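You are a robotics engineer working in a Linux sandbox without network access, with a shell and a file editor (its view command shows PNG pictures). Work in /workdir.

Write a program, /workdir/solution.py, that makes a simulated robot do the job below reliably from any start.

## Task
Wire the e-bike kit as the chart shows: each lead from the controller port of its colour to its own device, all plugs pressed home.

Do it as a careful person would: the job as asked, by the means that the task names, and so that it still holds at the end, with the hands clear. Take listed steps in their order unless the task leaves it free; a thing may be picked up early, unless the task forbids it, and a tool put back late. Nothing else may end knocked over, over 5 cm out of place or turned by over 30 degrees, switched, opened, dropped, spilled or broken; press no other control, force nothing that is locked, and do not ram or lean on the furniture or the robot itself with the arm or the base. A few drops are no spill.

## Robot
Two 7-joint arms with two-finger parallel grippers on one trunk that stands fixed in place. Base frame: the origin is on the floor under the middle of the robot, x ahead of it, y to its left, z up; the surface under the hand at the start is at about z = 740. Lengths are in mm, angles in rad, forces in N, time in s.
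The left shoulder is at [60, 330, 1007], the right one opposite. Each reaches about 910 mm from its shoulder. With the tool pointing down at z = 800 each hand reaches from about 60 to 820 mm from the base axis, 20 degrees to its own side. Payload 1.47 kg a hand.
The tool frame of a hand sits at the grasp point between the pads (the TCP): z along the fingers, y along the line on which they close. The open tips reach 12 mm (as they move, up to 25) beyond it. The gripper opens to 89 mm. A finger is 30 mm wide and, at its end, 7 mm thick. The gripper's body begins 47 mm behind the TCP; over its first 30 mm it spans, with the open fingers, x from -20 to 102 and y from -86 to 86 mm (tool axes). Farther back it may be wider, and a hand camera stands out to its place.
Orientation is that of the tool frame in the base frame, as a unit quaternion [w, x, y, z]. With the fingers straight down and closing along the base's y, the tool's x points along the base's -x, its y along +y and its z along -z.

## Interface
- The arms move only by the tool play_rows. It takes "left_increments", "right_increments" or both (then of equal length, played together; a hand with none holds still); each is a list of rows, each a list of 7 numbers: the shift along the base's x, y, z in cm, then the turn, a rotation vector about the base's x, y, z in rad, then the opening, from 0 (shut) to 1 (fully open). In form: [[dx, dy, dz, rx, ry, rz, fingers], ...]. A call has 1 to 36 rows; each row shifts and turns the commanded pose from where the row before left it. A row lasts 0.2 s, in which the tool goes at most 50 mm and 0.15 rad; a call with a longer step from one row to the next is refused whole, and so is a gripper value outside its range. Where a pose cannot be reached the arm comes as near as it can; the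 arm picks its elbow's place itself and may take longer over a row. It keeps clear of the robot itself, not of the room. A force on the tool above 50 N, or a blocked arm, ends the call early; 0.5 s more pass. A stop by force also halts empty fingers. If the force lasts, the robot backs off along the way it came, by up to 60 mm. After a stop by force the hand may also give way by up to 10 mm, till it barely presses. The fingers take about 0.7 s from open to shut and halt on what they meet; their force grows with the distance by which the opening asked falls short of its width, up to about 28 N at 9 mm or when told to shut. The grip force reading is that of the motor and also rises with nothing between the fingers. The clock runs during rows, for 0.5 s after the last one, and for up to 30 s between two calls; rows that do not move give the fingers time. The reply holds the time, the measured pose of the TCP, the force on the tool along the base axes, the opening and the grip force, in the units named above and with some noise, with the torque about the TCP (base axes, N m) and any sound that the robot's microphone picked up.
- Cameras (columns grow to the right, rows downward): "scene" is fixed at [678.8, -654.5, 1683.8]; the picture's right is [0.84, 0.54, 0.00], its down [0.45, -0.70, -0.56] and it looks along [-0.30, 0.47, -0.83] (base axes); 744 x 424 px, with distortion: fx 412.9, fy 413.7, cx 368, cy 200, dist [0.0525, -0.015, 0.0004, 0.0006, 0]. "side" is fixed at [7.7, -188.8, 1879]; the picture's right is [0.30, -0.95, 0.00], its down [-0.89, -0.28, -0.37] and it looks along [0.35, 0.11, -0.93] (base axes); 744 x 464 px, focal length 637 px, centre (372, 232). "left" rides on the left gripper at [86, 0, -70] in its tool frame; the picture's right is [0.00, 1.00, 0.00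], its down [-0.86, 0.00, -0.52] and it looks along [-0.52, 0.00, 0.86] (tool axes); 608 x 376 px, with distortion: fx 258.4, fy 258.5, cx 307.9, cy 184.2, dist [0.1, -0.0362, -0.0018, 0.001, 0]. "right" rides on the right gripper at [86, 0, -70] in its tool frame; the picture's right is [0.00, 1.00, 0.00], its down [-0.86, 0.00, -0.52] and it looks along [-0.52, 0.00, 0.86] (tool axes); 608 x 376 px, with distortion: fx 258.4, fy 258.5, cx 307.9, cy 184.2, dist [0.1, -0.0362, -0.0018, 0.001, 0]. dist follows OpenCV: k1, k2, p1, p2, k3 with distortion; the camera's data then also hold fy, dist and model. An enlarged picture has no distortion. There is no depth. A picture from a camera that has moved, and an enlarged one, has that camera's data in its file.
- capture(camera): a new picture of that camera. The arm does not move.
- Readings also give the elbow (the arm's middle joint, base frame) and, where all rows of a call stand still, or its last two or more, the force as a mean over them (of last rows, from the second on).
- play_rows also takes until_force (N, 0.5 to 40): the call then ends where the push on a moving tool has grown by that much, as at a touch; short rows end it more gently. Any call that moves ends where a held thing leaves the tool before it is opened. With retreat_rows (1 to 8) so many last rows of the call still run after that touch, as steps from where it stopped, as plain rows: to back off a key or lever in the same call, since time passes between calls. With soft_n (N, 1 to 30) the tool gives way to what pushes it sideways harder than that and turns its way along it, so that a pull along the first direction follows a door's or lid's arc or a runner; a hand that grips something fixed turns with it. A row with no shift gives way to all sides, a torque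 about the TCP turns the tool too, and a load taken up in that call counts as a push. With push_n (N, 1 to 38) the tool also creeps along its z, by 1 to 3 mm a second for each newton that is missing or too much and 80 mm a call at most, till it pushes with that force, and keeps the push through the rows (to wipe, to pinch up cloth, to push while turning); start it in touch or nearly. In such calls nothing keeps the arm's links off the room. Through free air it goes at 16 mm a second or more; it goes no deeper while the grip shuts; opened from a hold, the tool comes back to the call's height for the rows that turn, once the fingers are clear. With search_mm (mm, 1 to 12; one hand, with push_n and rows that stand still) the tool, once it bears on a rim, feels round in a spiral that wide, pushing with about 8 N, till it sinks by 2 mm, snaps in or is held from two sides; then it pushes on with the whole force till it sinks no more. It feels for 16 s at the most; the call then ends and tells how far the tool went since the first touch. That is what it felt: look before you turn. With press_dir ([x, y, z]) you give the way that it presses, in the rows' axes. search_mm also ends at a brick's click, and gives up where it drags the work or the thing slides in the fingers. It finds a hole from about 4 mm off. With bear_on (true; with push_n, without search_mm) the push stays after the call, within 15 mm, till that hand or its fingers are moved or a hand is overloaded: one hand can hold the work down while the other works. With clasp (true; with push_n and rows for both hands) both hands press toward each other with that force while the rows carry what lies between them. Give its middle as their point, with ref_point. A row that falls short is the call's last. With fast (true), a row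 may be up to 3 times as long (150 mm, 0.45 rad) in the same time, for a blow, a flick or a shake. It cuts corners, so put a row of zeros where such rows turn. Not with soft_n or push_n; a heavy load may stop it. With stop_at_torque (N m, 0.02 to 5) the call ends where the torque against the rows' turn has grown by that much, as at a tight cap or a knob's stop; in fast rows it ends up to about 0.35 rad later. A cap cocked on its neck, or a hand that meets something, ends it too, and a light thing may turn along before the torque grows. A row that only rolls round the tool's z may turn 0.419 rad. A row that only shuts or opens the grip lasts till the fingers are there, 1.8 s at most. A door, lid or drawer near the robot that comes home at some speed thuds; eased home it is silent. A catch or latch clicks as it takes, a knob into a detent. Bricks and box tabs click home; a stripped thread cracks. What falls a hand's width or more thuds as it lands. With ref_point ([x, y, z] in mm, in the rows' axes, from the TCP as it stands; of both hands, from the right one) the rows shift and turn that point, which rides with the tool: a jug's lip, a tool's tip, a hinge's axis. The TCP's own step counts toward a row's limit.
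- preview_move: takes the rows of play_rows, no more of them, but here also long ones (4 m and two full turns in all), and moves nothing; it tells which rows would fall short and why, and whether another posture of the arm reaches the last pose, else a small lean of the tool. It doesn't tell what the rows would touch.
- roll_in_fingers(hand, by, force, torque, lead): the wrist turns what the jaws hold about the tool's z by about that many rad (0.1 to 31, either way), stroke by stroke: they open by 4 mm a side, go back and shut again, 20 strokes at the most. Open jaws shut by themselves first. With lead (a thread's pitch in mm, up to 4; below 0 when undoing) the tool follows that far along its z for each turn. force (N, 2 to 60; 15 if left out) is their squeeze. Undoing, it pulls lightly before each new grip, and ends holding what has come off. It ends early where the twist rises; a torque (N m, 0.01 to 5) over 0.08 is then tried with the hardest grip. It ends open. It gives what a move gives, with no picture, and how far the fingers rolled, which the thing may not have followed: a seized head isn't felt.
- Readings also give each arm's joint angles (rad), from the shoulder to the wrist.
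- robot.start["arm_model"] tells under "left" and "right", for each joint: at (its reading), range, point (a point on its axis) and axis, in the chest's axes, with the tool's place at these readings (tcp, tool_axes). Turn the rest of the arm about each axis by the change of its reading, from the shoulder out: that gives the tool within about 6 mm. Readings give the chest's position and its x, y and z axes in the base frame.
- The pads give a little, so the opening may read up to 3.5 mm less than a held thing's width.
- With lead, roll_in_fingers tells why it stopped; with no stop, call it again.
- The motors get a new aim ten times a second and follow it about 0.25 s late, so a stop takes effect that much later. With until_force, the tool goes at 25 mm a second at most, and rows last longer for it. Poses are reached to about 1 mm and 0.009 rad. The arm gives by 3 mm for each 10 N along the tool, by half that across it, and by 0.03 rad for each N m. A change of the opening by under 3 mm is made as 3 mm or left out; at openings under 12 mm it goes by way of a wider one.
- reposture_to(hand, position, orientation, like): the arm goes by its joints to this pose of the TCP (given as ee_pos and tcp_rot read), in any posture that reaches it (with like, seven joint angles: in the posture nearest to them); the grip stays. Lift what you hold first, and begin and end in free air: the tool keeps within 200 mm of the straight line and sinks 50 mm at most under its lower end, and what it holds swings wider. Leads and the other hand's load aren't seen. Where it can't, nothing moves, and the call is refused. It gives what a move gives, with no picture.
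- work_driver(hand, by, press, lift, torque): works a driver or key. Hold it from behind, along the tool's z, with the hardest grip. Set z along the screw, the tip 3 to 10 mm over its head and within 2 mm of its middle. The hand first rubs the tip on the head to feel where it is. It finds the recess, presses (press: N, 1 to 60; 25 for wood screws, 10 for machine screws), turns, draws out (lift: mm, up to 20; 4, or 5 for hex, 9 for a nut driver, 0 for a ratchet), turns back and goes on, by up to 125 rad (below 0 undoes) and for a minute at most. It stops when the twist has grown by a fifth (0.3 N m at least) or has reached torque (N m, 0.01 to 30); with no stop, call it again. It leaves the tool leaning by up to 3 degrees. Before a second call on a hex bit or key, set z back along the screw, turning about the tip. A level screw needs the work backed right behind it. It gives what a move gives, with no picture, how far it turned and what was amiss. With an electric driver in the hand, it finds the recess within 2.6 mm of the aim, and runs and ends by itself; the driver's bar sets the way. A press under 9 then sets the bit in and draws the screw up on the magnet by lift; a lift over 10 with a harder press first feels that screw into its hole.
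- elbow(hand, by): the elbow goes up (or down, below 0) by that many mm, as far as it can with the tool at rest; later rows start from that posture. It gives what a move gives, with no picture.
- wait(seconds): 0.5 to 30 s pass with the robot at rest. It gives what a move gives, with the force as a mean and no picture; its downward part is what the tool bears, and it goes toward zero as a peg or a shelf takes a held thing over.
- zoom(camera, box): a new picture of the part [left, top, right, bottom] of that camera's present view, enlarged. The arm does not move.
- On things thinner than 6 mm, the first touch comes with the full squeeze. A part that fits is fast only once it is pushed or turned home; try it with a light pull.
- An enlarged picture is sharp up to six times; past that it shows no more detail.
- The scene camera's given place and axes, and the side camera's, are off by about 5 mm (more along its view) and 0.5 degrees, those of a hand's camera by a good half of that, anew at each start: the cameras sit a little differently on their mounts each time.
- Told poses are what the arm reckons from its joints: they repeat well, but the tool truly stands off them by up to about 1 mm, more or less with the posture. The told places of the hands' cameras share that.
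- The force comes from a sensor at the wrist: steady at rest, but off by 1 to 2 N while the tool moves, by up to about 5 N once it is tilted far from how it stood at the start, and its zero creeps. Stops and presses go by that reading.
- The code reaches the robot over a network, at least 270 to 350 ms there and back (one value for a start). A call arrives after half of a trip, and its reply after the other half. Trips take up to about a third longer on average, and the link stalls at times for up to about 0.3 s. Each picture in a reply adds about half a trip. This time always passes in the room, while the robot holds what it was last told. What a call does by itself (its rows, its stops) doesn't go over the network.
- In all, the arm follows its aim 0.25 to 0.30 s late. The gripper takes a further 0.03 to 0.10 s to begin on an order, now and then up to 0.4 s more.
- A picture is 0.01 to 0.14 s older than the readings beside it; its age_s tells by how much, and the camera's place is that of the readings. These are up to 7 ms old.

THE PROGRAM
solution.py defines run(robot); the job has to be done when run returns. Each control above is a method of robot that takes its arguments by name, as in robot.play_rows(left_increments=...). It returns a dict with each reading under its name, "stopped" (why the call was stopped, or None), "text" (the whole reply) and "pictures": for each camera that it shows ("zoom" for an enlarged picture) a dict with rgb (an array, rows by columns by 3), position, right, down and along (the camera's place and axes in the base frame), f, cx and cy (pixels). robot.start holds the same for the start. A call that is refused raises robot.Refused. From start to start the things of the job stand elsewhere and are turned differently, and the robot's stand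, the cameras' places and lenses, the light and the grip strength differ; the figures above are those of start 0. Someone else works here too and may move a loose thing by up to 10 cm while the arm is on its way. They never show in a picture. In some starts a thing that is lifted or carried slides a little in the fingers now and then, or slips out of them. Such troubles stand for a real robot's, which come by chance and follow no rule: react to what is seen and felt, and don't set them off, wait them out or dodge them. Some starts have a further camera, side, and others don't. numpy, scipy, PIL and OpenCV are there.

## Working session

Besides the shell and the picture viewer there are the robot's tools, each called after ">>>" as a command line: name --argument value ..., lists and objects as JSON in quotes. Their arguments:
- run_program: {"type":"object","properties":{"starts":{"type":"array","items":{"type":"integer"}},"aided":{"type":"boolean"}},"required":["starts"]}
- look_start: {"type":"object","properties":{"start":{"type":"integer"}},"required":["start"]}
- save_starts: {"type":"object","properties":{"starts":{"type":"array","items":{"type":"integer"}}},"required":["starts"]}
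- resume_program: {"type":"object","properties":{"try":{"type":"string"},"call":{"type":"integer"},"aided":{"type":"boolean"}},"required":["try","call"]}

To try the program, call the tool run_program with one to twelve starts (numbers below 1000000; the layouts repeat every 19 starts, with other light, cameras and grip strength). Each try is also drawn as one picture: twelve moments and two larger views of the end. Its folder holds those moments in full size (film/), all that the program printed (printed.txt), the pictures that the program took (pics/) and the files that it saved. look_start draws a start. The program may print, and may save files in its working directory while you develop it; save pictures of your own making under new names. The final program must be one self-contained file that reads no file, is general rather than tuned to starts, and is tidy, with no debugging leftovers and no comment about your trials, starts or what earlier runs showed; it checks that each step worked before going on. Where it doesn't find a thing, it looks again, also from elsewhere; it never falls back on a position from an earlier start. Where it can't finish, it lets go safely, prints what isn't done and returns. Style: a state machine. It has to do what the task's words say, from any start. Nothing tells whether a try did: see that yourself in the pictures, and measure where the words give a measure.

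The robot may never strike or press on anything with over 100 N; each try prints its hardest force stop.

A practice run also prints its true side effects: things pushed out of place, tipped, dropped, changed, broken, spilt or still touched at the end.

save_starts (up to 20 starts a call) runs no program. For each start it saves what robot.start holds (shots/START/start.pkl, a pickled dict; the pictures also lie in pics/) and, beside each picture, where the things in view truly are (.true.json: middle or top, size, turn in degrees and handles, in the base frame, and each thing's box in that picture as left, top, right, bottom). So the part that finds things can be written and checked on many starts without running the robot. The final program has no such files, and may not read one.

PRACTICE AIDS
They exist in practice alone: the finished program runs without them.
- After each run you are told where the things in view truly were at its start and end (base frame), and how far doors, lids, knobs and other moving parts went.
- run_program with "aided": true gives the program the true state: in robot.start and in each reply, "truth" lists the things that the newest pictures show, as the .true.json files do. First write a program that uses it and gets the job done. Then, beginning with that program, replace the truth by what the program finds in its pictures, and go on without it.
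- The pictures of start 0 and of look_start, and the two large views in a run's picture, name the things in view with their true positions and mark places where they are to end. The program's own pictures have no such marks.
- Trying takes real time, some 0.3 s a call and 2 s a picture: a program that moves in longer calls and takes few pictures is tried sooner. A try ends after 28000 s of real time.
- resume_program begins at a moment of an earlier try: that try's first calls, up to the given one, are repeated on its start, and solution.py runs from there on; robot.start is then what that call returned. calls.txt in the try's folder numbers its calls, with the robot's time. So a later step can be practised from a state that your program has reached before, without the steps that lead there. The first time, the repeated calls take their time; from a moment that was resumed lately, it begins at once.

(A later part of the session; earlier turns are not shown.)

View /tmp/m0.png

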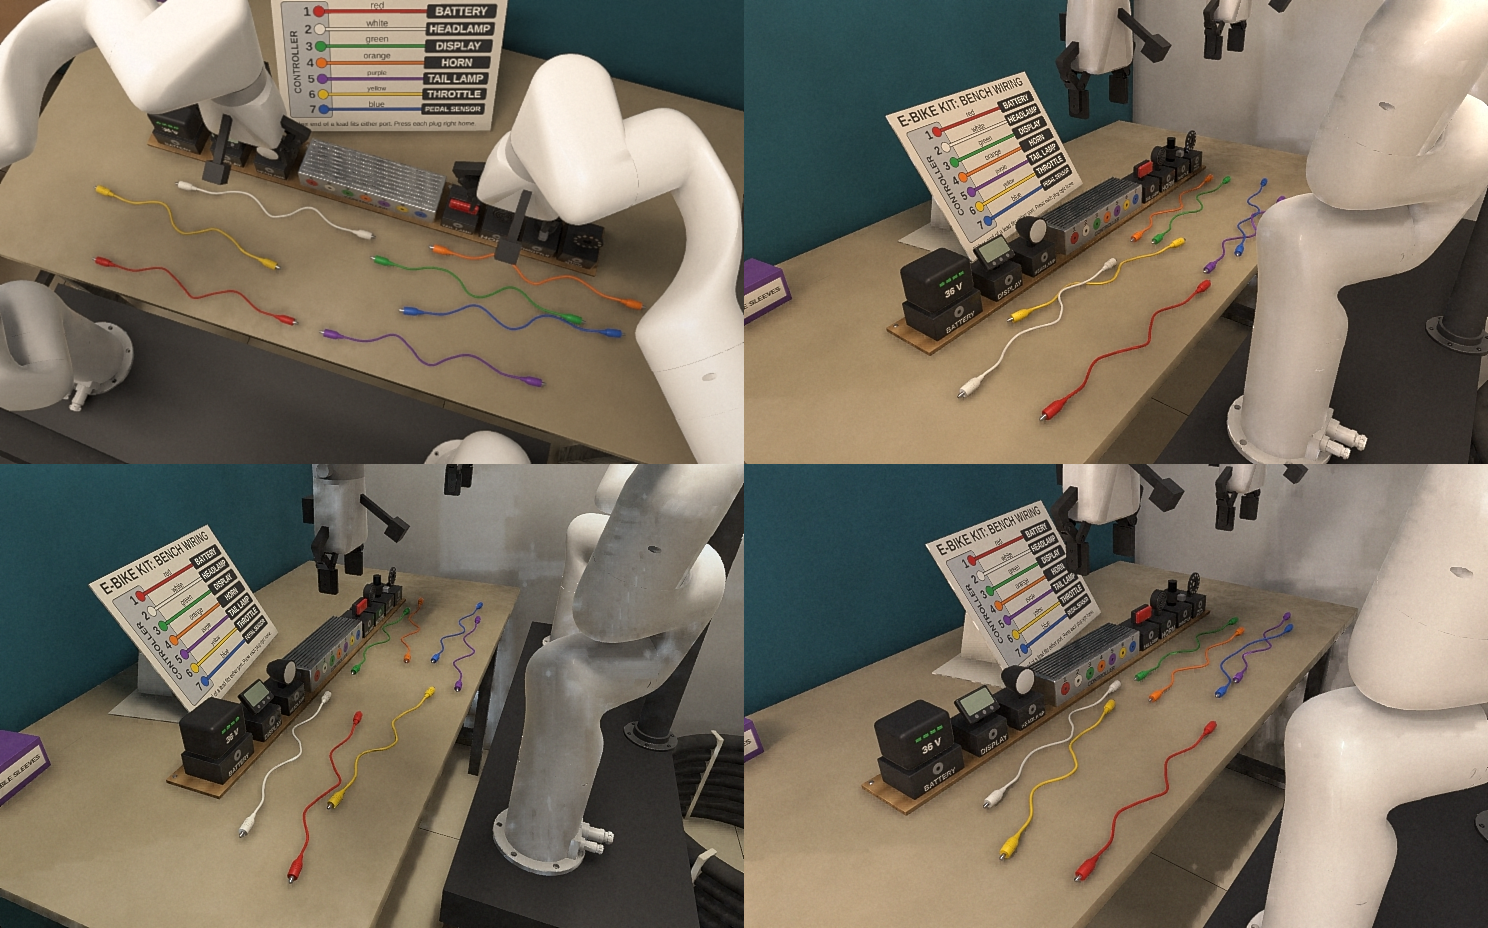

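View /tmp/m1.png

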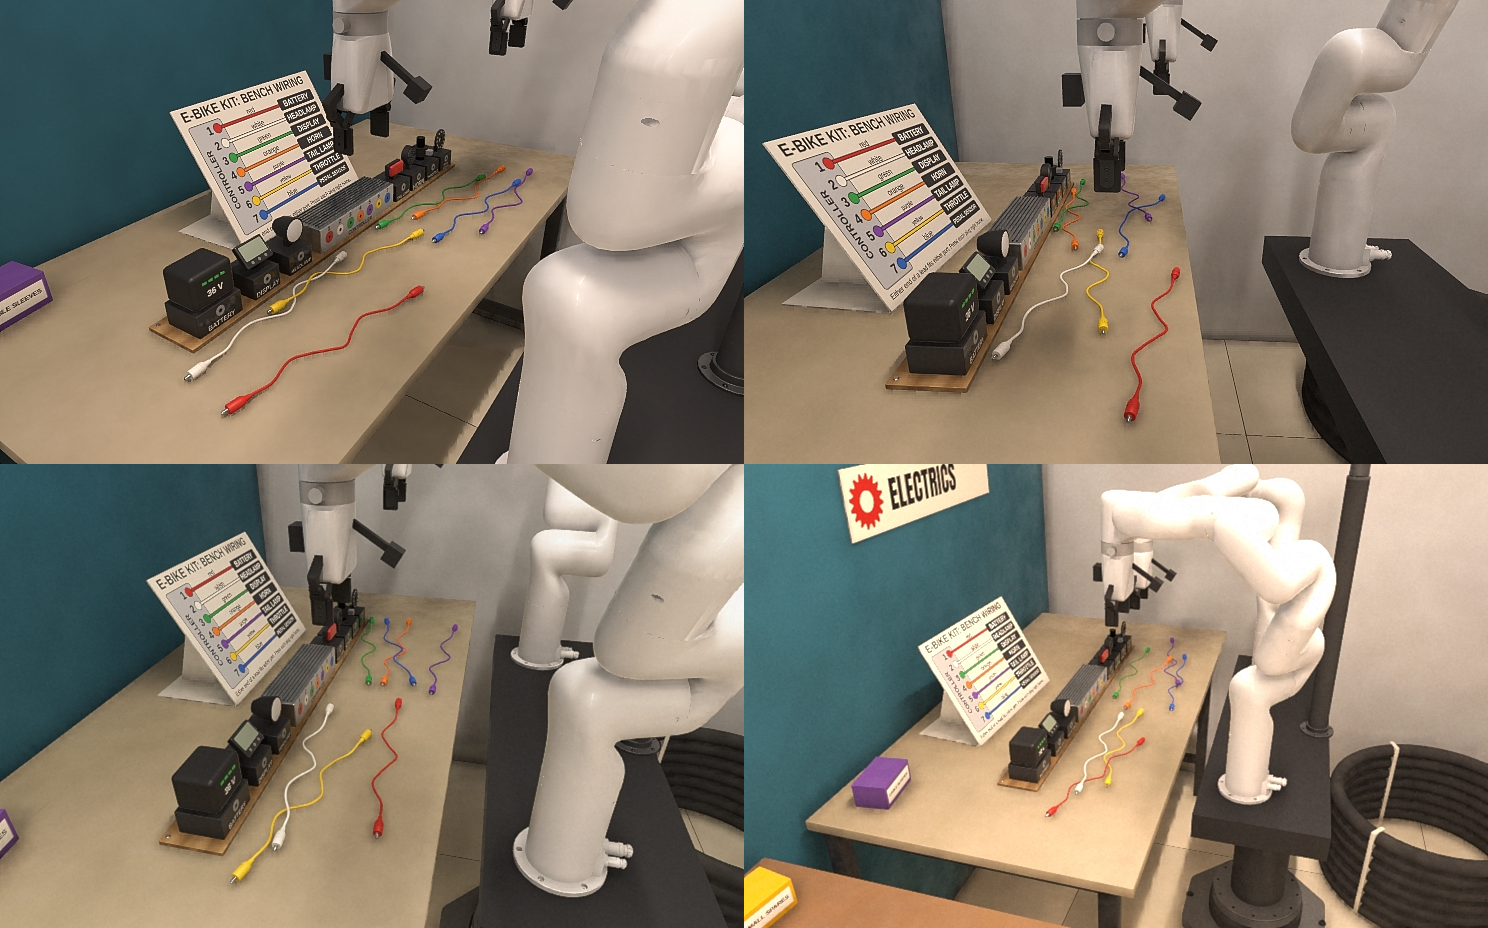

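View /tmp/m2.png

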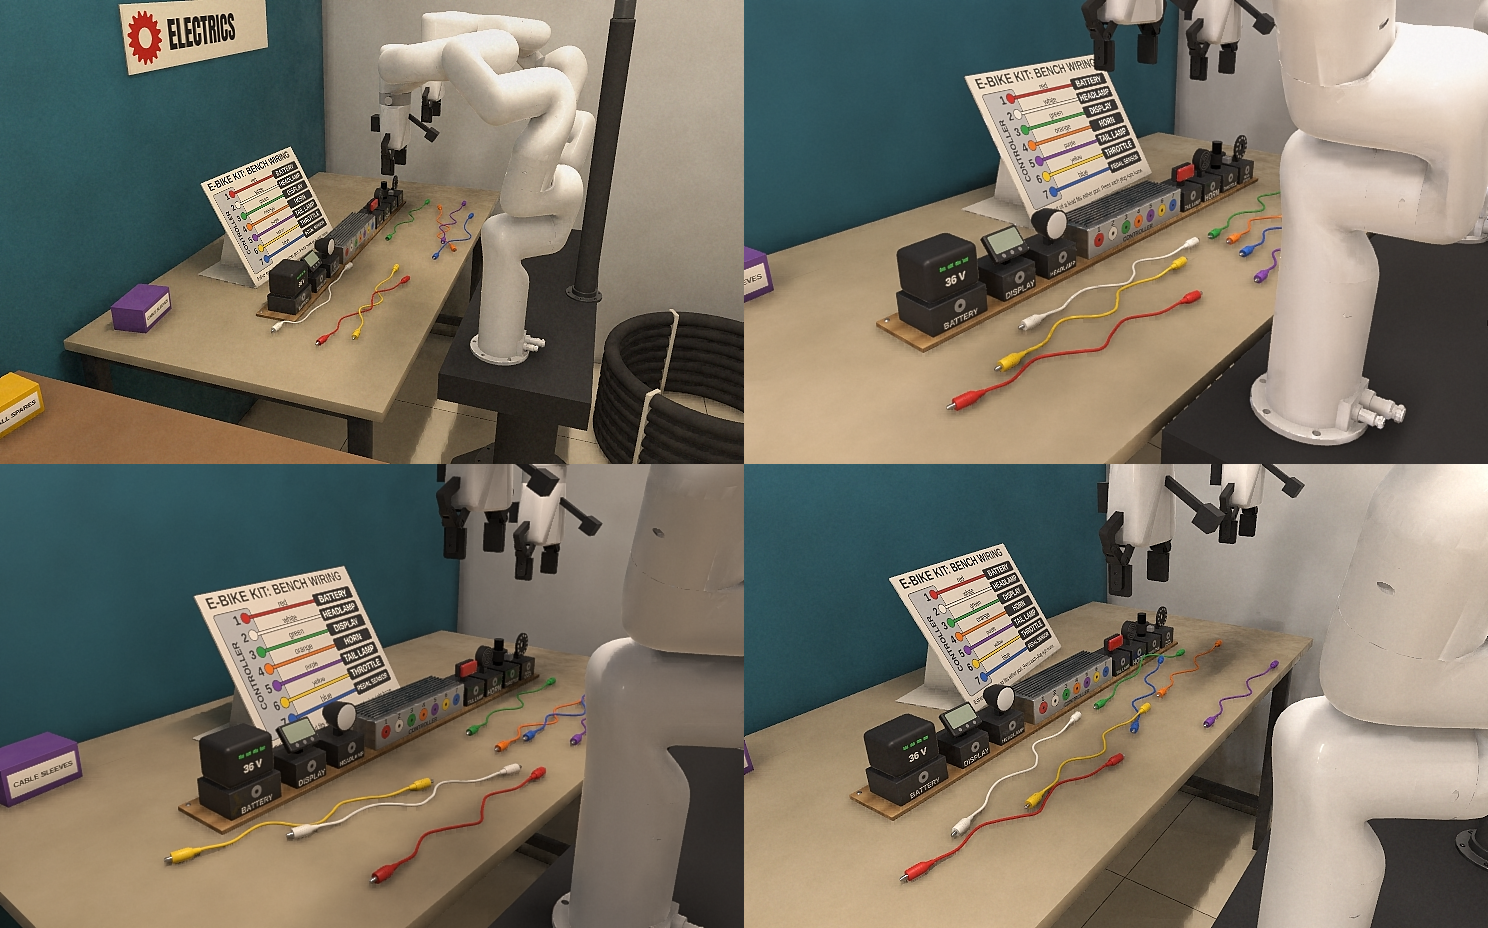

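View /tmp/m3.png

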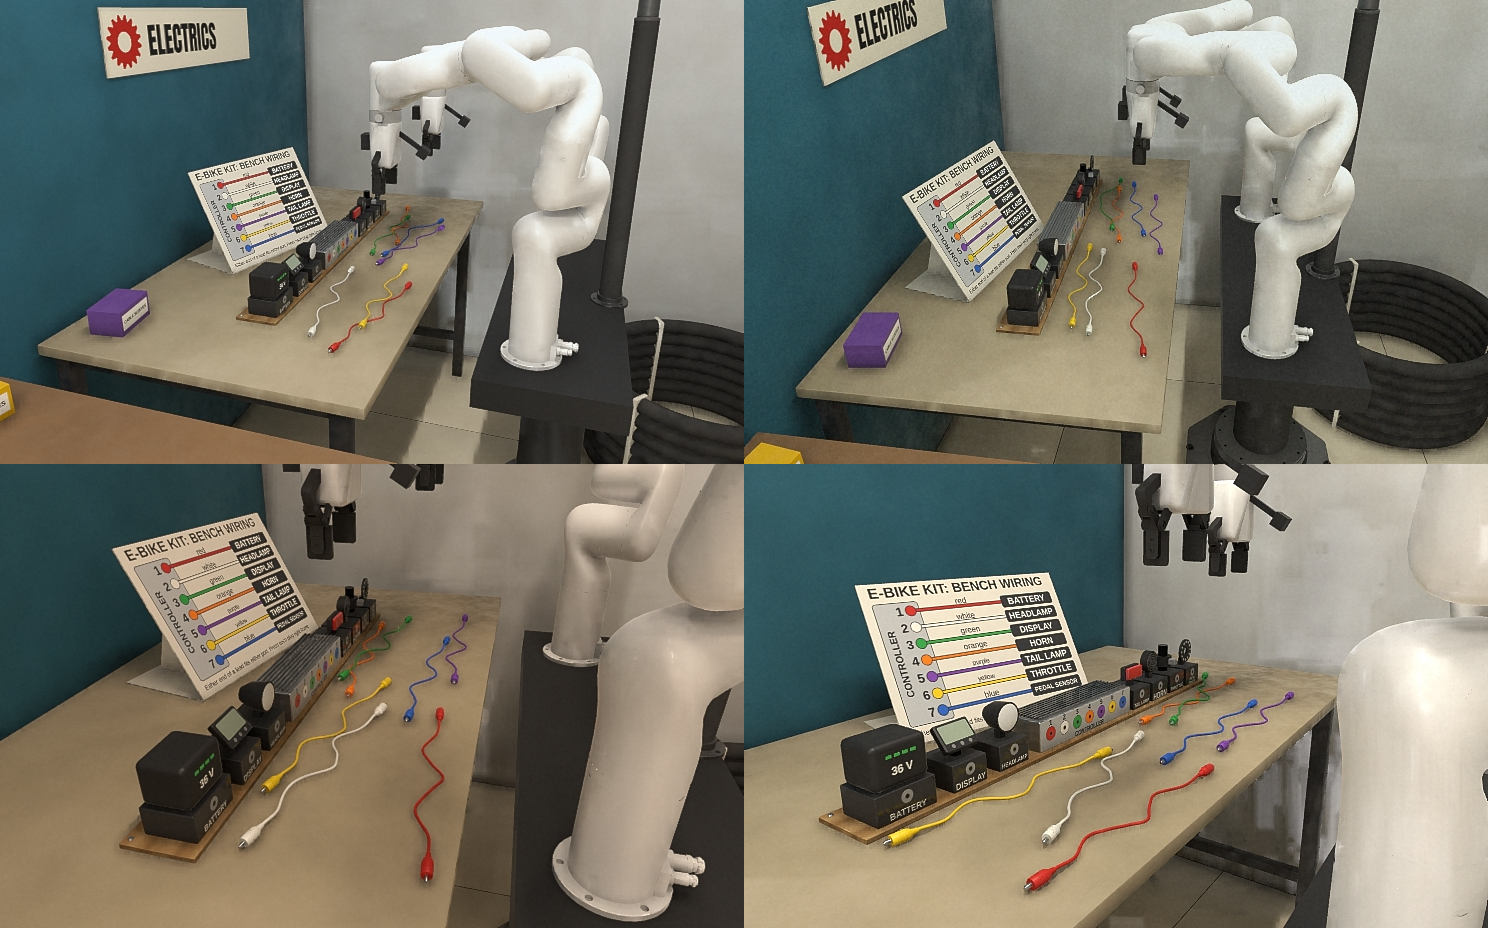

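View /tmp/m4.png

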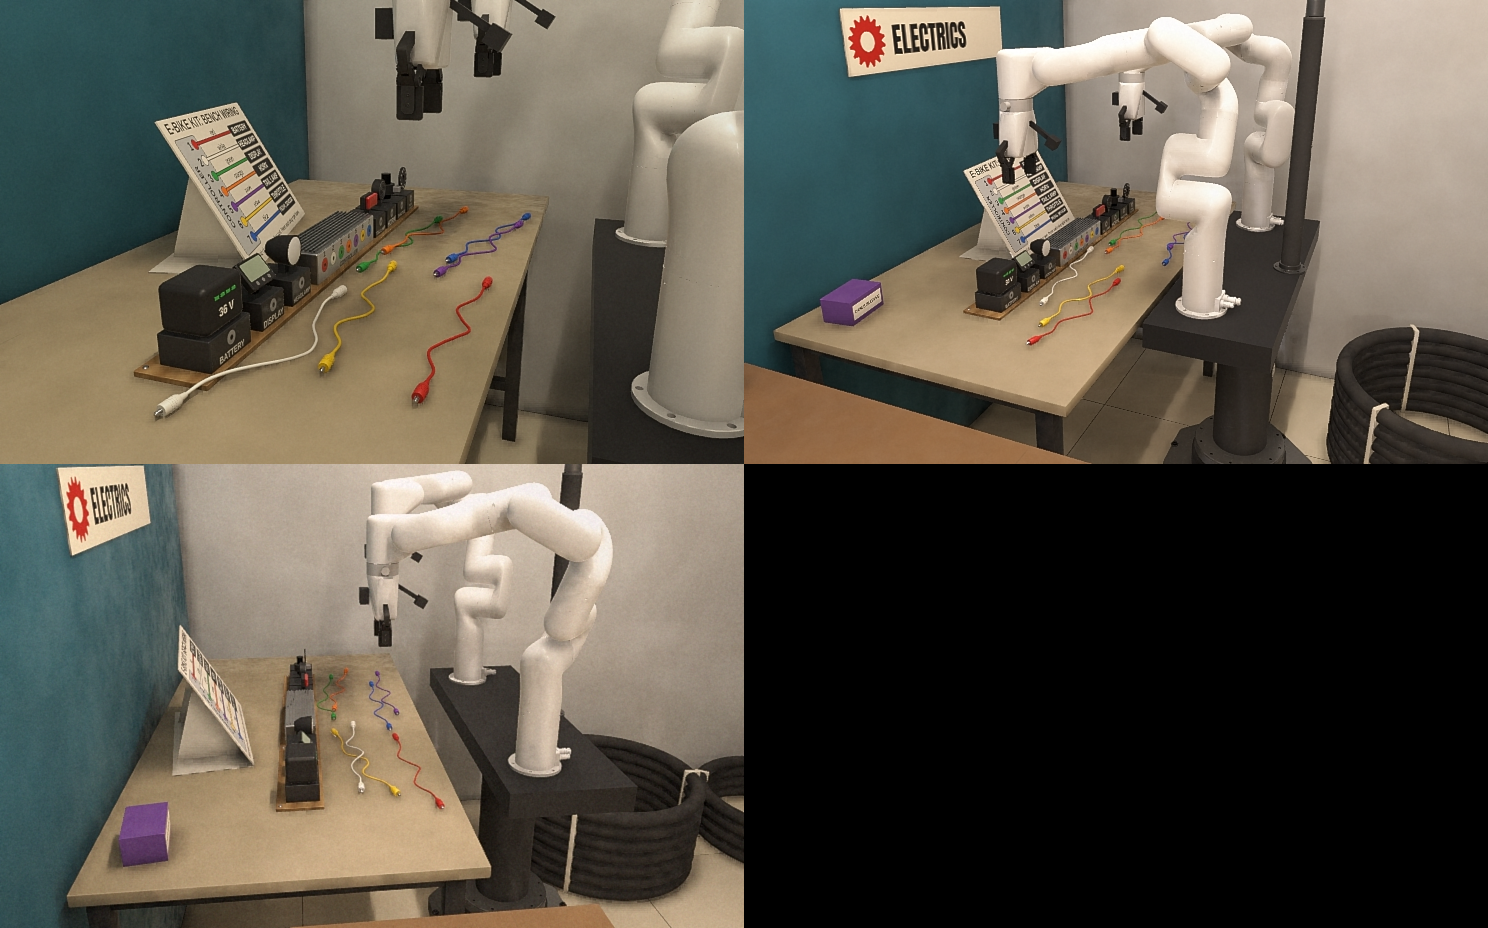

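```bash
cd /workdir; python3 -c "
import json,collections
for s in range(19):
    al={}
    for c in ['scene','left','right','side']:
        d=json.load(open(f'shots/{s}/pics/000_{c}.true.json'))
        for t in d['things']:
            al[(t['name'],tuple(t['centre']))]=t
    print(s,len(al),list(d.keys()),dict(collections.Counter(k[0] for k in al)))
" | cut -c1-400; cat shots/3/pics/000_side.true.json | head -c 5000
```

```text
0 16 ['time_s', 'things'] {'red lead': 1, 'red plug': 2, 'green lead': 1, 'green plug': 2, 'white lead': 1, 'white plug': 2, 'purple lead': 1, 'purple plug': 2, 'orange lead': 1, 'orange plug': 2, 'yellow lead': 1}
1 16 ['time_s', 'things'] {'red lead': 1, 'red plug': 2, 'green lead': 1, 'green plug': 2, 'white lead': 1, 'white plug': 2, 'purple lead': 1, 'purple plug': 2, 'orange lead': 1, 'orange plug': 2, 'yellow lead': 1}
2 16 ['time_s', 'things'] {'red lead': 1, 'red plug': 2, 'green lead': 1, 'green plug': 2, 'white lead': 1, 'white plug': 2, 'purple lead': 1, 'purple plug': 2, 'orange lead': 1, 'orange plug': 2, 'yellow lead': 1}
3 16 ['time_s', 'things'] {'red lead': 1, 'red plug': 2, 'green lead': 1, 'green plug': 2, 'white lead': 1, 'white plug': 2, 'purple lead': 1, 'purple plug': 2, 'orange lead': 1, 'orange plug': 2, 'yellow lead': 1}
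4 16 ['time_s', 'things'] {'red lead': 1, 'red plug': 2, 'green lead': 1, 'green plug': 2, 'white lead': 1, 'white plug': 2, 'purple lead': 1, 'purple plug': 2, 'orange lead': 1, 'orange plug': 2, 'yellow lead': 1}
5 16 ['time_s', 'things'] {'red lead': 1, 'red plug': 2, 'green lead': 1, 'green plug': 2, 'white lead': 1, 'white plug': 2, 'purple lead': 1, 'purple plug': 2, 'orange lead': 1, 'orange plug': 2, 'yellow lead': 1}
6 16 ['time_s', 'things'] {'red lead': 1, 'red plug': 2, 'green lead': 1, 'green plug': 2, 'white lead': 1, 'white plug': 2, 'purple lead': 1, 'purple plug': 2, 'orange lead': 1, 'orange plug': 2, 'yellow lead': 1}
7 16 ['time_s', 'things'] {'red lead': 1, 'red plug': 2, 'green lead': 1, 'green plug': 2, 'white lead': 1, 'white plug': 2, 'purple lead': 1, 'purple plug': 2, 'orange lead': 1, 'orange plug': 2, 'yellow lead': 1}
8 16 ['time_s', 'things'] {'red lead': 1, 'red plug': 2, 'green lead': 1, 'green plug': 2, 'white lead': 1, 'white plug': 2, 'purple lead': 1, 'purple plug': 2, 'orange lead': 1, 'orange plug': 2, 'yellow lead': 1}
9 16 ['time_s', 'things'] {'red lead': 1, 'red plug': 2, 'green lead': 1, 'green plug': 2, 'white lead': 1, 'white plug': 2, 'purple lead': 1, 'purple plug': 2, 'orange lead': 1, 'orange plug': 2, 'yellow lead': 1}
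10 16 ['time_s', 'things'] {'red lead': 1, 'red plug': 2, 'green lead': 1, 'green plug': 2, 'white lead': 1, 'white plug': 2, 'purple lead': 1, 'purple plug': 2, 'orange lead': 1, 'orange plug': 2, 'yellow lead': 1}
11 16 ['time_s', 'things'] {'red lead': 1, 'red plug': 2, 'green lead': 1, 'green plug': 2, 'white lead': 1, 'white plug': 2, 'purple lead': 1, 'purple plug': 2, 'orange lead': 1, 'orange plug': 2, 'yellow lead': 1}
12 16 ['time_s', 'things'] {'red lead': 1, 'red plug': 2, 'green lead': 1, 'green plug': 2, 'white lead': 1, 'white plug': 2, 'purple lead': 1, 'purple plug': 2, 'orange lead': 1, 'orange plug': 2, 'yellow lead': 1}
13 16 ['time_s', 'things'] {'red lead': 1, 'red plug': 2, 'green lead': 1, 'green plug': 2, 'white lead': 1, 'white plug': 2, 'purple lead': 1, 'purple plug': 2, 'orange lead': 1, 'orange plug': 2, 'yellow lead': 1}
14 16 ['time_s', 'things'] {'red lead': 1, 'red plug': 2, 'green lead': 1, 'green plug': 2, 'white lead': 1, 'white plug': 2, 'purple lead': 1, 'purple plug': 2, 'orange lead': 1, 'orange plug': 2, 'yellow lead': 1}
15 16 ['time_s', 'things'] {'red lead': 1, 'red plug': 2, 'green lead': 1, 'green plug': 2, 'white lead': 1, 'white plug': 2, 'purple lead': 1, 'purple plug': 2, 'orange lead': 1, 'orange plug': 2, 'yellow lead': 1}
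16 16 ['time_s', 'things'] {'red lead': 1, 'red plug': 2, 'green lead': 1, 'green plug': 2, 'white lead': 1, 'white plug': 2, 'purple lead': 1, 'purple plug': 2, 'orange lead': 1, 'orange plug': 2, 'yellow lead': 1}
17 16 ['time_s', 'things'] {'red lead': 1, 'red plug': 2, 'green lead': 1, 'green plug': 2, 'white lead': 1, 'white plug': 2, 'purple lead': 1, 'purple plug': 2, 'orange lead': 1, 'orange plug': 2, 'yellow lead': 1}
18 16 ['time_s', 'things'] {'red lead': 1, 'red plug': 2, 'green lead': 1, 'green plug': 2, 'white lead': 1, 'white plug': 2, 'purple lead': 1, 'purple plug': 2, 'orange lead': 1, 'orange plug': 2, 'yellow lead': 1}
{"time_s": 0.0, "things": [{"name": "red lead", "centre": [331.0, 186.0, 743.0], "corners": [[332.0, 25.0, 747.0], [315.0, 347.0, 747.0], [315.0, 347.0, 747.0], [332.0, 25.0, 747.0]], "top_z": 747.0, "box": [352, 269, 461, 393]}, {"name": "red plug", "centre": [333.0, 4.0, 747.0], "size": [14.0, 14.0, 46.0], "yaw": -177.0, "tilt": 90, "foot_top_z": [740.0, 755.0], "box": [459, 257, 473, 272]}, {"name": "red plug", "centre": [314.0, 367.0, 747.0], "size": [14.0, 14.0, 46.0], "yaw": 3.0, "tilt": 90, "foot_top_z": [740.0, 755.0], "box": [330, 391, 355, 418]}, {"name": "green lead", "centre": [523.0, -269.0, 743.0], "corners": [[528.0, -108.0, 747.0], [528.0, -108.0, 747.0], [502.0, -429.0, 747.0], [502.0, -429.0, 747.0]], "top_z": 747.0, "box": [405, 159, 485, 208]}, {"name": "green plug", "centre": [530.0, -87.0, 747.0], "size": [14.0, 14.0, 46.0], "yaw": -4.0, "tilt": 90, "foot_top_z": [740.0, 755.0], "box": [390, 206, 405, 217]}, {"name": "green plug", "centre": [501.0, -449.0, 747.0], "size": [14.0, 14.0, 46.0], "yaw": 175.0, "tilt": 90, "foot_top_z": [740.0, 754.0], "box": [484, 153, 495, 161]}, {"name": "white lead", "centre": [531.0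, 160.0, 743.0], "corners": [[545.0, 0.0, 747.0], [503.0, 319.0, 747.0], [503.0, 319.0, 747.0], [545.0, 0.0, 747.0]], "top_z": 747.0, "box": [260, 227, 366, 325]}, {"name": "white plug", "centre": [548.0, -21.0, 747.0], "size": [14.0, 14.0, 46.0], "yaw": -173.0, "tilt": 90, "foot_top_z": [740.0, 754.0], "box": [364, 216, 377, 229]}, {"name": "white plug", "centre": [500.0, 339.0, 747.0], "size": [14.0, 14.0, 46.0], "yaw": 8.0, "tilt": 90, "foot_top_z": [740.0, 755.0], "box": [239, 323, 262, 345]}, {"name": "purple lead", "centre": [395.0, -370.0, 743.0], "corners": [[404.0, -531.0, 747.0], [372.0, -210.0, 747.0], [372.0, -210.0, 747.0], [404.0, -531.0, 747.0]], "top_z": 747.0, "box": [498, 155, 541, 208]}, {"name": "purple plug", "centre": [370.0, -190.0, 747.0], "size": [14.0, 14.0, 46.0], "yaw": 6.0, "tilt": 90, "foot_top_z": [740.0, 754.0], "box": [489, 207, 500, 219]}, {"name": "purple plug", "centre": [406.0, -551.0, 747.0], "size": [14.0, 14.0, 46.0], "yaw": -175.0, "tilt": 90, "foot_top_z": [740.0, 755.0], "box": [539, 148, 547, 156]}, {"name": "orange lead", "centre": [470.0, -217.0, 743.0], "corners": [[464.0, -56.0, 747.0], [464.0, -56.0, 747.0], [462.0, -378.0, 747.0], [462.0, -378.0, 747.0]], "top_z": 747.0, "box": [418, 170, 492, 227]}, {"name": "orange plug", "centre": [465.0, -35.0, 747.0], "size": [14.0, 14.0, 46.0], "yaw": 0.0, "tilt": 90, "foot_top_z": [740.0, 754.0], "box": [404, 226, 420, 238]}, {"name": "orange plug", "centre": [462.0, -399.0, 747.0], "size": [14.0, 14.0, 46.0], "yaw": 179.0, "tilt": 90, "foot_top_z": [740.0, 755.0], "box": [491, 163, 501, 172]}, {"name": "yellow lead", "centre": [471.0, 221.0, 743.0], "corners": [[507.0, 64.0, 747.0], [421.0, 374.0, 747.0], [421.0, 374.0, 747.0], [507.0, 64.0, 747.0]], "top_z": 747.0, "box": [274, 248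, 362, 370]}]}
```

>>> look_start --start 15

```text
clock: 0.0
left_ee_pos: [385.0, 74.6, 1075.8]
left_tcp_rot: [0.0, -0.001, 1.0, -0.001]
left_contact_force: [0.0, 0.0, 0.0]
left_moment: [0.0, 0.0, 0.0]
left_grip_width: 88.7
left_grasp_force: 0.0
left_joint angles: [0.695, -0.225, -0.026, 1.965, -0.005, 1.398, -2.468]
left_elbow: [50.1, 340.1, 1303.8]
right_ee_pos: [480.0, -307.4, 1032.1]
right_tcp_rot: [0.0, 0.0, 1.0, -0.001]
right_contact_force: [0.0, 0.0, 0.0]
right_moment: [0.0, 0.0, 0.0]
right_grip_width: 88.7
right_grasp_force: 0.2
right_joint angles: [1.197, -0.391, -0.977, 2.051, -0.333, 1.332, -2.803]
right_elbow: [70.0, -423.9, 1289.1]
chest position: [0.0, 0.0, 1007.0]
chest axes: [[1.0, -0.0002, 0.0], [0.0002, 1.0, 0.0], [0.0, 0.0, 1.0]]
pictures: runs/002_start15/pics/000_scene.png, runs/002_start15/pics/000_right.png, runs/002_start15/pics/000_left.png, runs/002_start15/pics/000_side.png
```

View /workdir/runs/002_start15/pics/000_side.png

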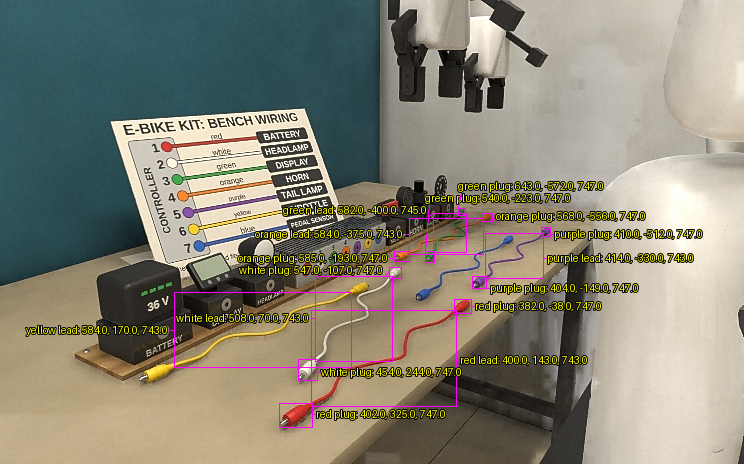

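```bash
cd /workdir; python3 -c "
import pickle,cv2,numpy as np
ims=[]
for s in range(19):
    d=pickle.load(open(f'shots/{s}/start.pkl','rb'))
    p=d['pictures']['scene']
    print(s,p['position'],p['along'],p['f'], d['pictures']['side']['position'])
    ims.append(d['pictures']['scene']['rgb'][...,::-1])
cv2.imwrite('/tmp/m0.png',np.vstack([np.hstack(ims[1:3]),np.hstack(ims[3:5]),np.hstack([ims[5],ims[17]])]))
d=pickle.load(open(f'shots/15/start.pkl','rb'))
cv2.imwrite('/tmp/m1.png',cv2.resize(d['pictures']['side']['rgb'][150:450,60:560,::-1],None,fx=3,fy=3,interpolation=cv2.INTER_CUBIC))
"
```

```text
0 [ 678.8 -654.5 1683.8] [-0.2992  0.4674 -0.8319] 412.9 [   7.7 -188.8 1879. ]
1 [ 177.1 -634.7 1571.7] [ 0.2654  0.5689 -0.7784] 452.5 [ -39.9  828.6 1265.1]
2 [ 553.9 -635.7 1706.1] [-0.1365  0.4963 -0.8573] 420.5 [  89.9  894.5 1294.6]
3 [ 648.1 -615.3 1725.4] [-0.2029  0.4554 -0.8669] 420.4 [  12.8  733.2 1260.9]
4 [ 577.3 -662.7 1732.5] [-0.1284  0.4612 -0.8779] 413.1 [   6.7  766.9 1280.6]
5 [  832.7 -1077.8  1592. ] [-0.2791  0.5818 -0.7639] 427.2 [ 406.6  579.7 1154.4]
6 [ 714.  -626.  1628.7] [-0.3028  0.4952 -0.8143] 418.0 [ 203.4  879.9 1307.9]
7 [ 576.9  732.1 1653.9] [-0.1077 -0.5374 -0.8364] 434.1 [   9.6 1609.6 1627.2]
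8 [ 141.5  753.5 1483.6] [ 0.2838 -0.6898 -0.6661] 450.3 [ -72.2 1545.3 1493.8]
9 [ 679.7  628.8 1681.6] [-0.2043 -0.4643 -0.8618] 471.5 [-127.1  910.6 1180.1]
10 [ 606.3  642.4 1728.9] [-0.1877 -0.4275 -0.8843] 433.9 [-105.   907.1 1189.9]
11 [ 873.7 -725.9 1603.7] [-0.3596  0.5361 -0.7637] 439.7 [  14.8  750.5 1232.1]
12 [ 128.9  725.  1439. ] [ 0.3613 -0.6827 -0.6351] 435.6 [   8.  1549.9 1424.7]
13 [ 305.7  794.1 1405.4] [ 0.1412 -0.7635 -0.6302] 421.9 [ 238.3 1520.4 1619.8]
14 [  -2.4 1393.  1741.4] [ 0.2469 -0.8027 -0.5429] 588.5 [ 205.   838.1 1209.6]
15 [ 480.1  610.7 1610.2] [-0.0042 -0.5834 -0.8121] 464.3 [  24.8  739.3 1109.4]
16 [ 359.8 -581.7 1690.8] [ 0.1079  0.4941 -0.8627] 429.0 [ 193.3  990.5 1108.3]
17 [ 204.6  981.1 1470.7] [ 0.1255 -0.7215 -0.681 ] 423.8 [-297.1 1700.9 1443. ]
18 [-1.2000e+00  7.4770e+02  1.4356e+03] [ 0.4796 -0.6056 -0.635 ] 434.8 [ 601.3 1680.8 1439.9]
```

View /tmp/m0.png

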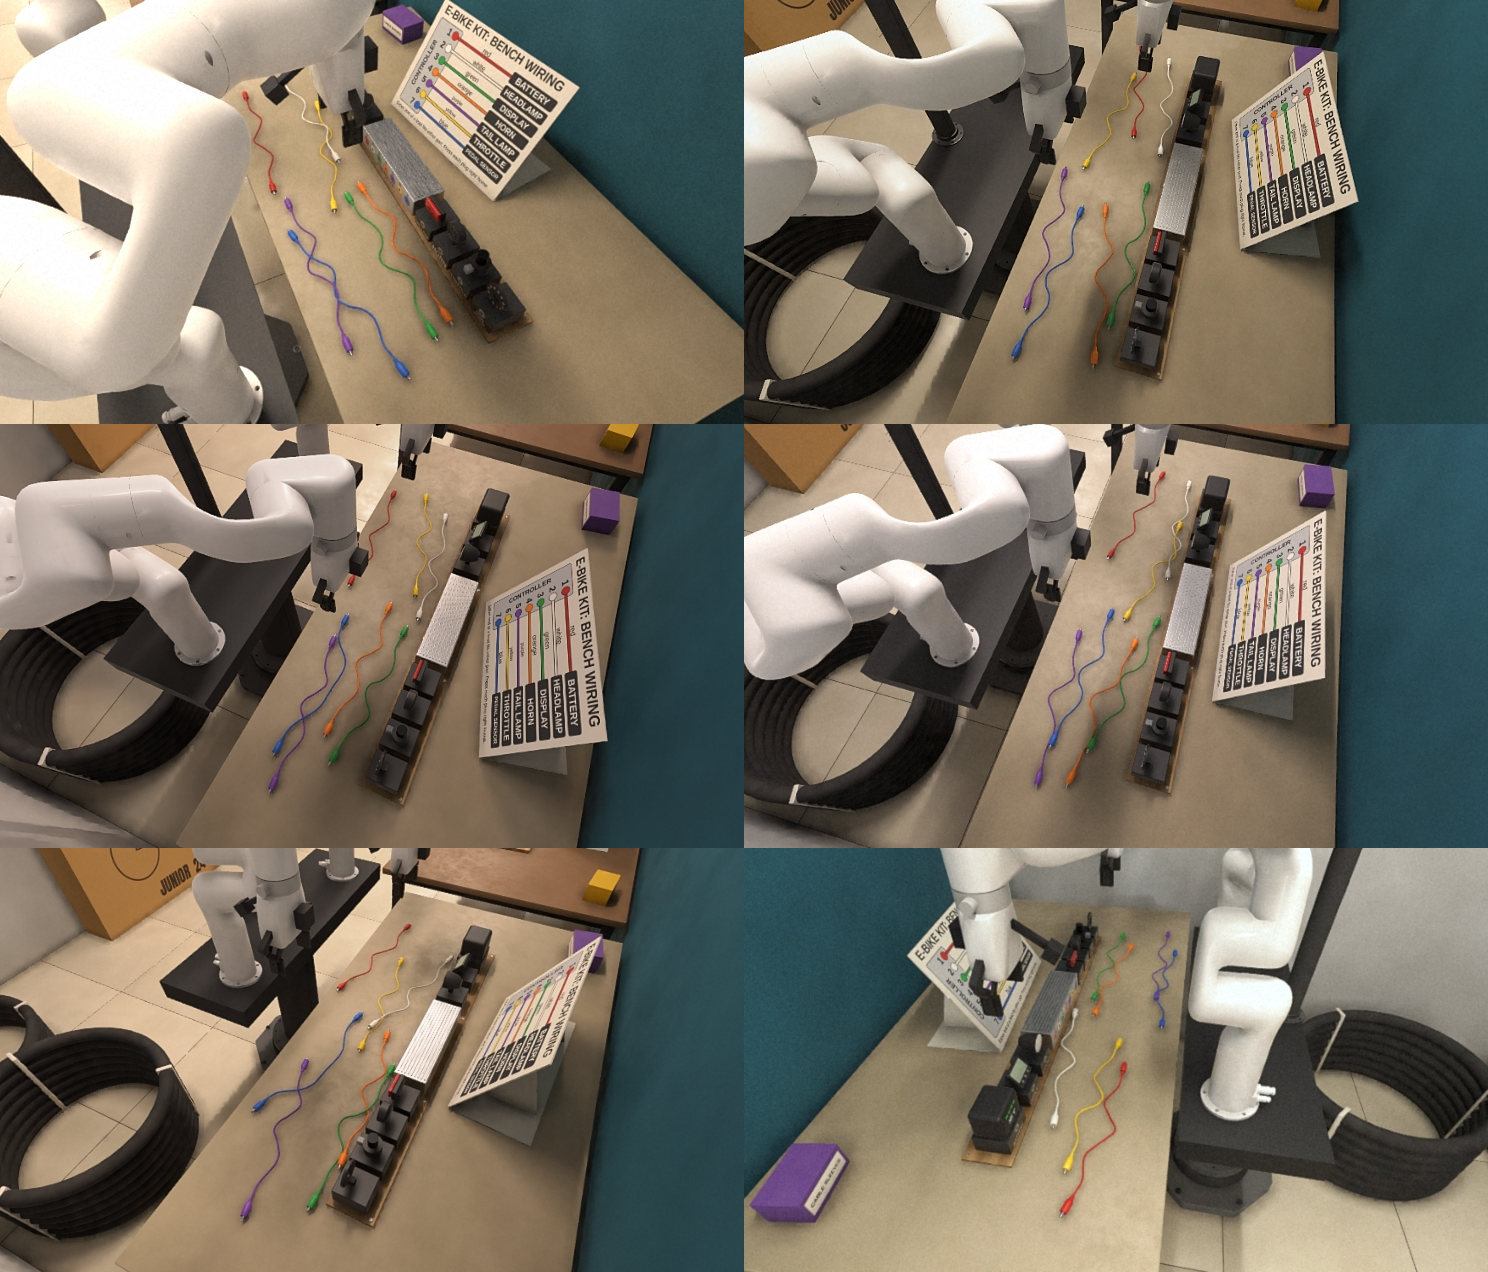

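View /tmp/m1.png

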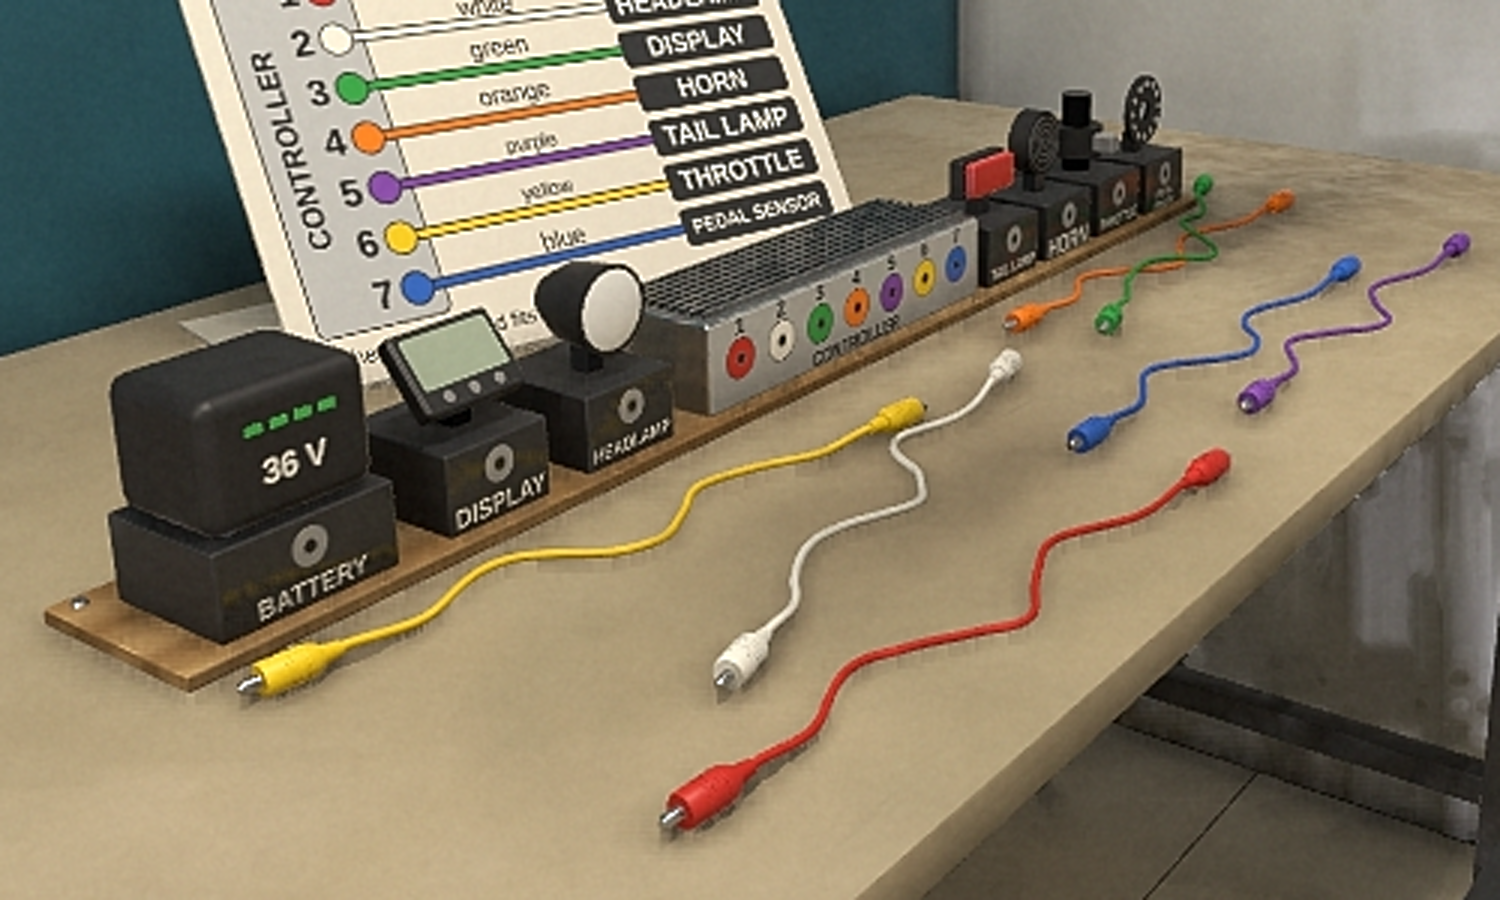

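```bash
mkdir -p /workdir/dev && cd /workdir && cat > dev/base.py <<'EOF'
import numpy as np, pickle, time, cv2
from scipy.spatial.transform import Rotation as Rot
DOWN=np.array([[-1.,0,0],[0,1,0],[0,0,-1]])
def Rz(a): return Rot.from_rotvec([0,0,a]).as_matrix()
def Ry(a): return Rot.from_rotvec([0,a,0]).as_matrix()
class X:
    def __init__(s,robot):
        s.r=robot; s.last=robot.start; s.g={'left':1.,'right':1.}; s.log=[]
    def pose(s,h):
        q=s.last[h+'_tcp_rot']
        return np.array(s.last[h+'_ee_pos'],float),Rot.from_quat([q[1],q[2],q[3],q[0]]).as_matrix()
    def rows(s,h,rows,**k):
        s.last=s.r.play_rows(**{h+'_increments':[[float(v) for v in r] for r in rows]},**k)
        L=s.last
        print(h,'t',L['clock'],L[h+'_ee_pos'],L[h+'_tcp_rot'],'F',L[h+'_contact_force'],'M',L[h+'_moment'],'w',L[h+'_grip_width'],L[h+'_grasp_force'],'stop',L['stopped'],list(L.get('pictures',{})))
        return s.last
    def move(s,h,p,R=None,g=None,step=40,**k):
        p0,R0=s.pose(h)
        if R is None:R=R0
        if g is not None:s.g[h]=g
        d=np.array(p,float)-p0; w=Rot.from_matrix(R@R0.T).as_rotvec()
        n=int(max(1,np.ceil(np.linalg.norm(d)/step),np.ceil(np.linalg.norm(w)/.14)))
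        rows=[[*(d/n/10),*(w/n),s.g[h]]]*n
        for i in range(0,n,36): s.rows(h,rows[i:i+36],**k)
        return s.last
    def grip(s,h,g):
        s.g[h]=g; return s.rows(h,[[0,0,0,0,0,0,g]])
    def cap(s,c,tag=''):
        r=s.r.capture(camera=c); p=r['pictures'][c]; s.log.append((tag,c,p,{k:v for k,v in r.items() if k!='pictures'})); return p
    def zoom(s,c,box,tag=''):
        r=s.r.zoom(camera=c,box=[int(b) for b in box]); p=r['pictures']['zoom']; s.log.append((tag,c+'_zoom',p,{k:v for k,v in r.items() if k!='pictures'})); return p
    def save(s): pickle.dump(s.log,open('log.pkl','wb'))
EOF
cat > dev/e1.py <<'EOF'
def run(robot):
    x=X(robot)
    r=x.move('left',[330,350,1000],DOWN)
    print(r['text']); print(r.keys())
    r=x.move('right',[420,-60,900],DOWN)
    p=x.cap('right','a'); print(x.log[-1][3])
    p=x.zoom('right',[150,100,450,286],'a'); print({k:(v.shape if k=='rgb' else v) for k,v in p.items()}); print(x.log[-1][3])
    for y in (-40,-230,-330):
        x.move('right',[400,y,820],DOWN)
        x.cap('right','b'); x.zoom('right',[200,130,420,266],'b')
    x.move('right',[400,-100,820],DOWN,g=0.0)
    x.grip('right',0)
    x.cap('right','closed')
    x.grip('right',14/89)
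    x.cap('right','14')
    x.move('right',[400,-200,950],DOWN,g=1)
    for y in (330,230,130,30):
        x.move('left',[400,y,820],DOWN)
        x.cap('left','c'); x.zoom('left',[200,130,420,266],'c')
    x.move('left',[300,200,850],DOWN)
    x.move('left',[225,399-0,800],Rz(np.pi/2)@DOWN)
    x.cap('left','plug'); x.zoom('left',[250,180,370,254],'plug');x.zoom('left',[250,150,370,300],'plug')
    x.save()
EOF
cat dev/base.py dev/e1.py > solution.py
```

```text
(no output)
```

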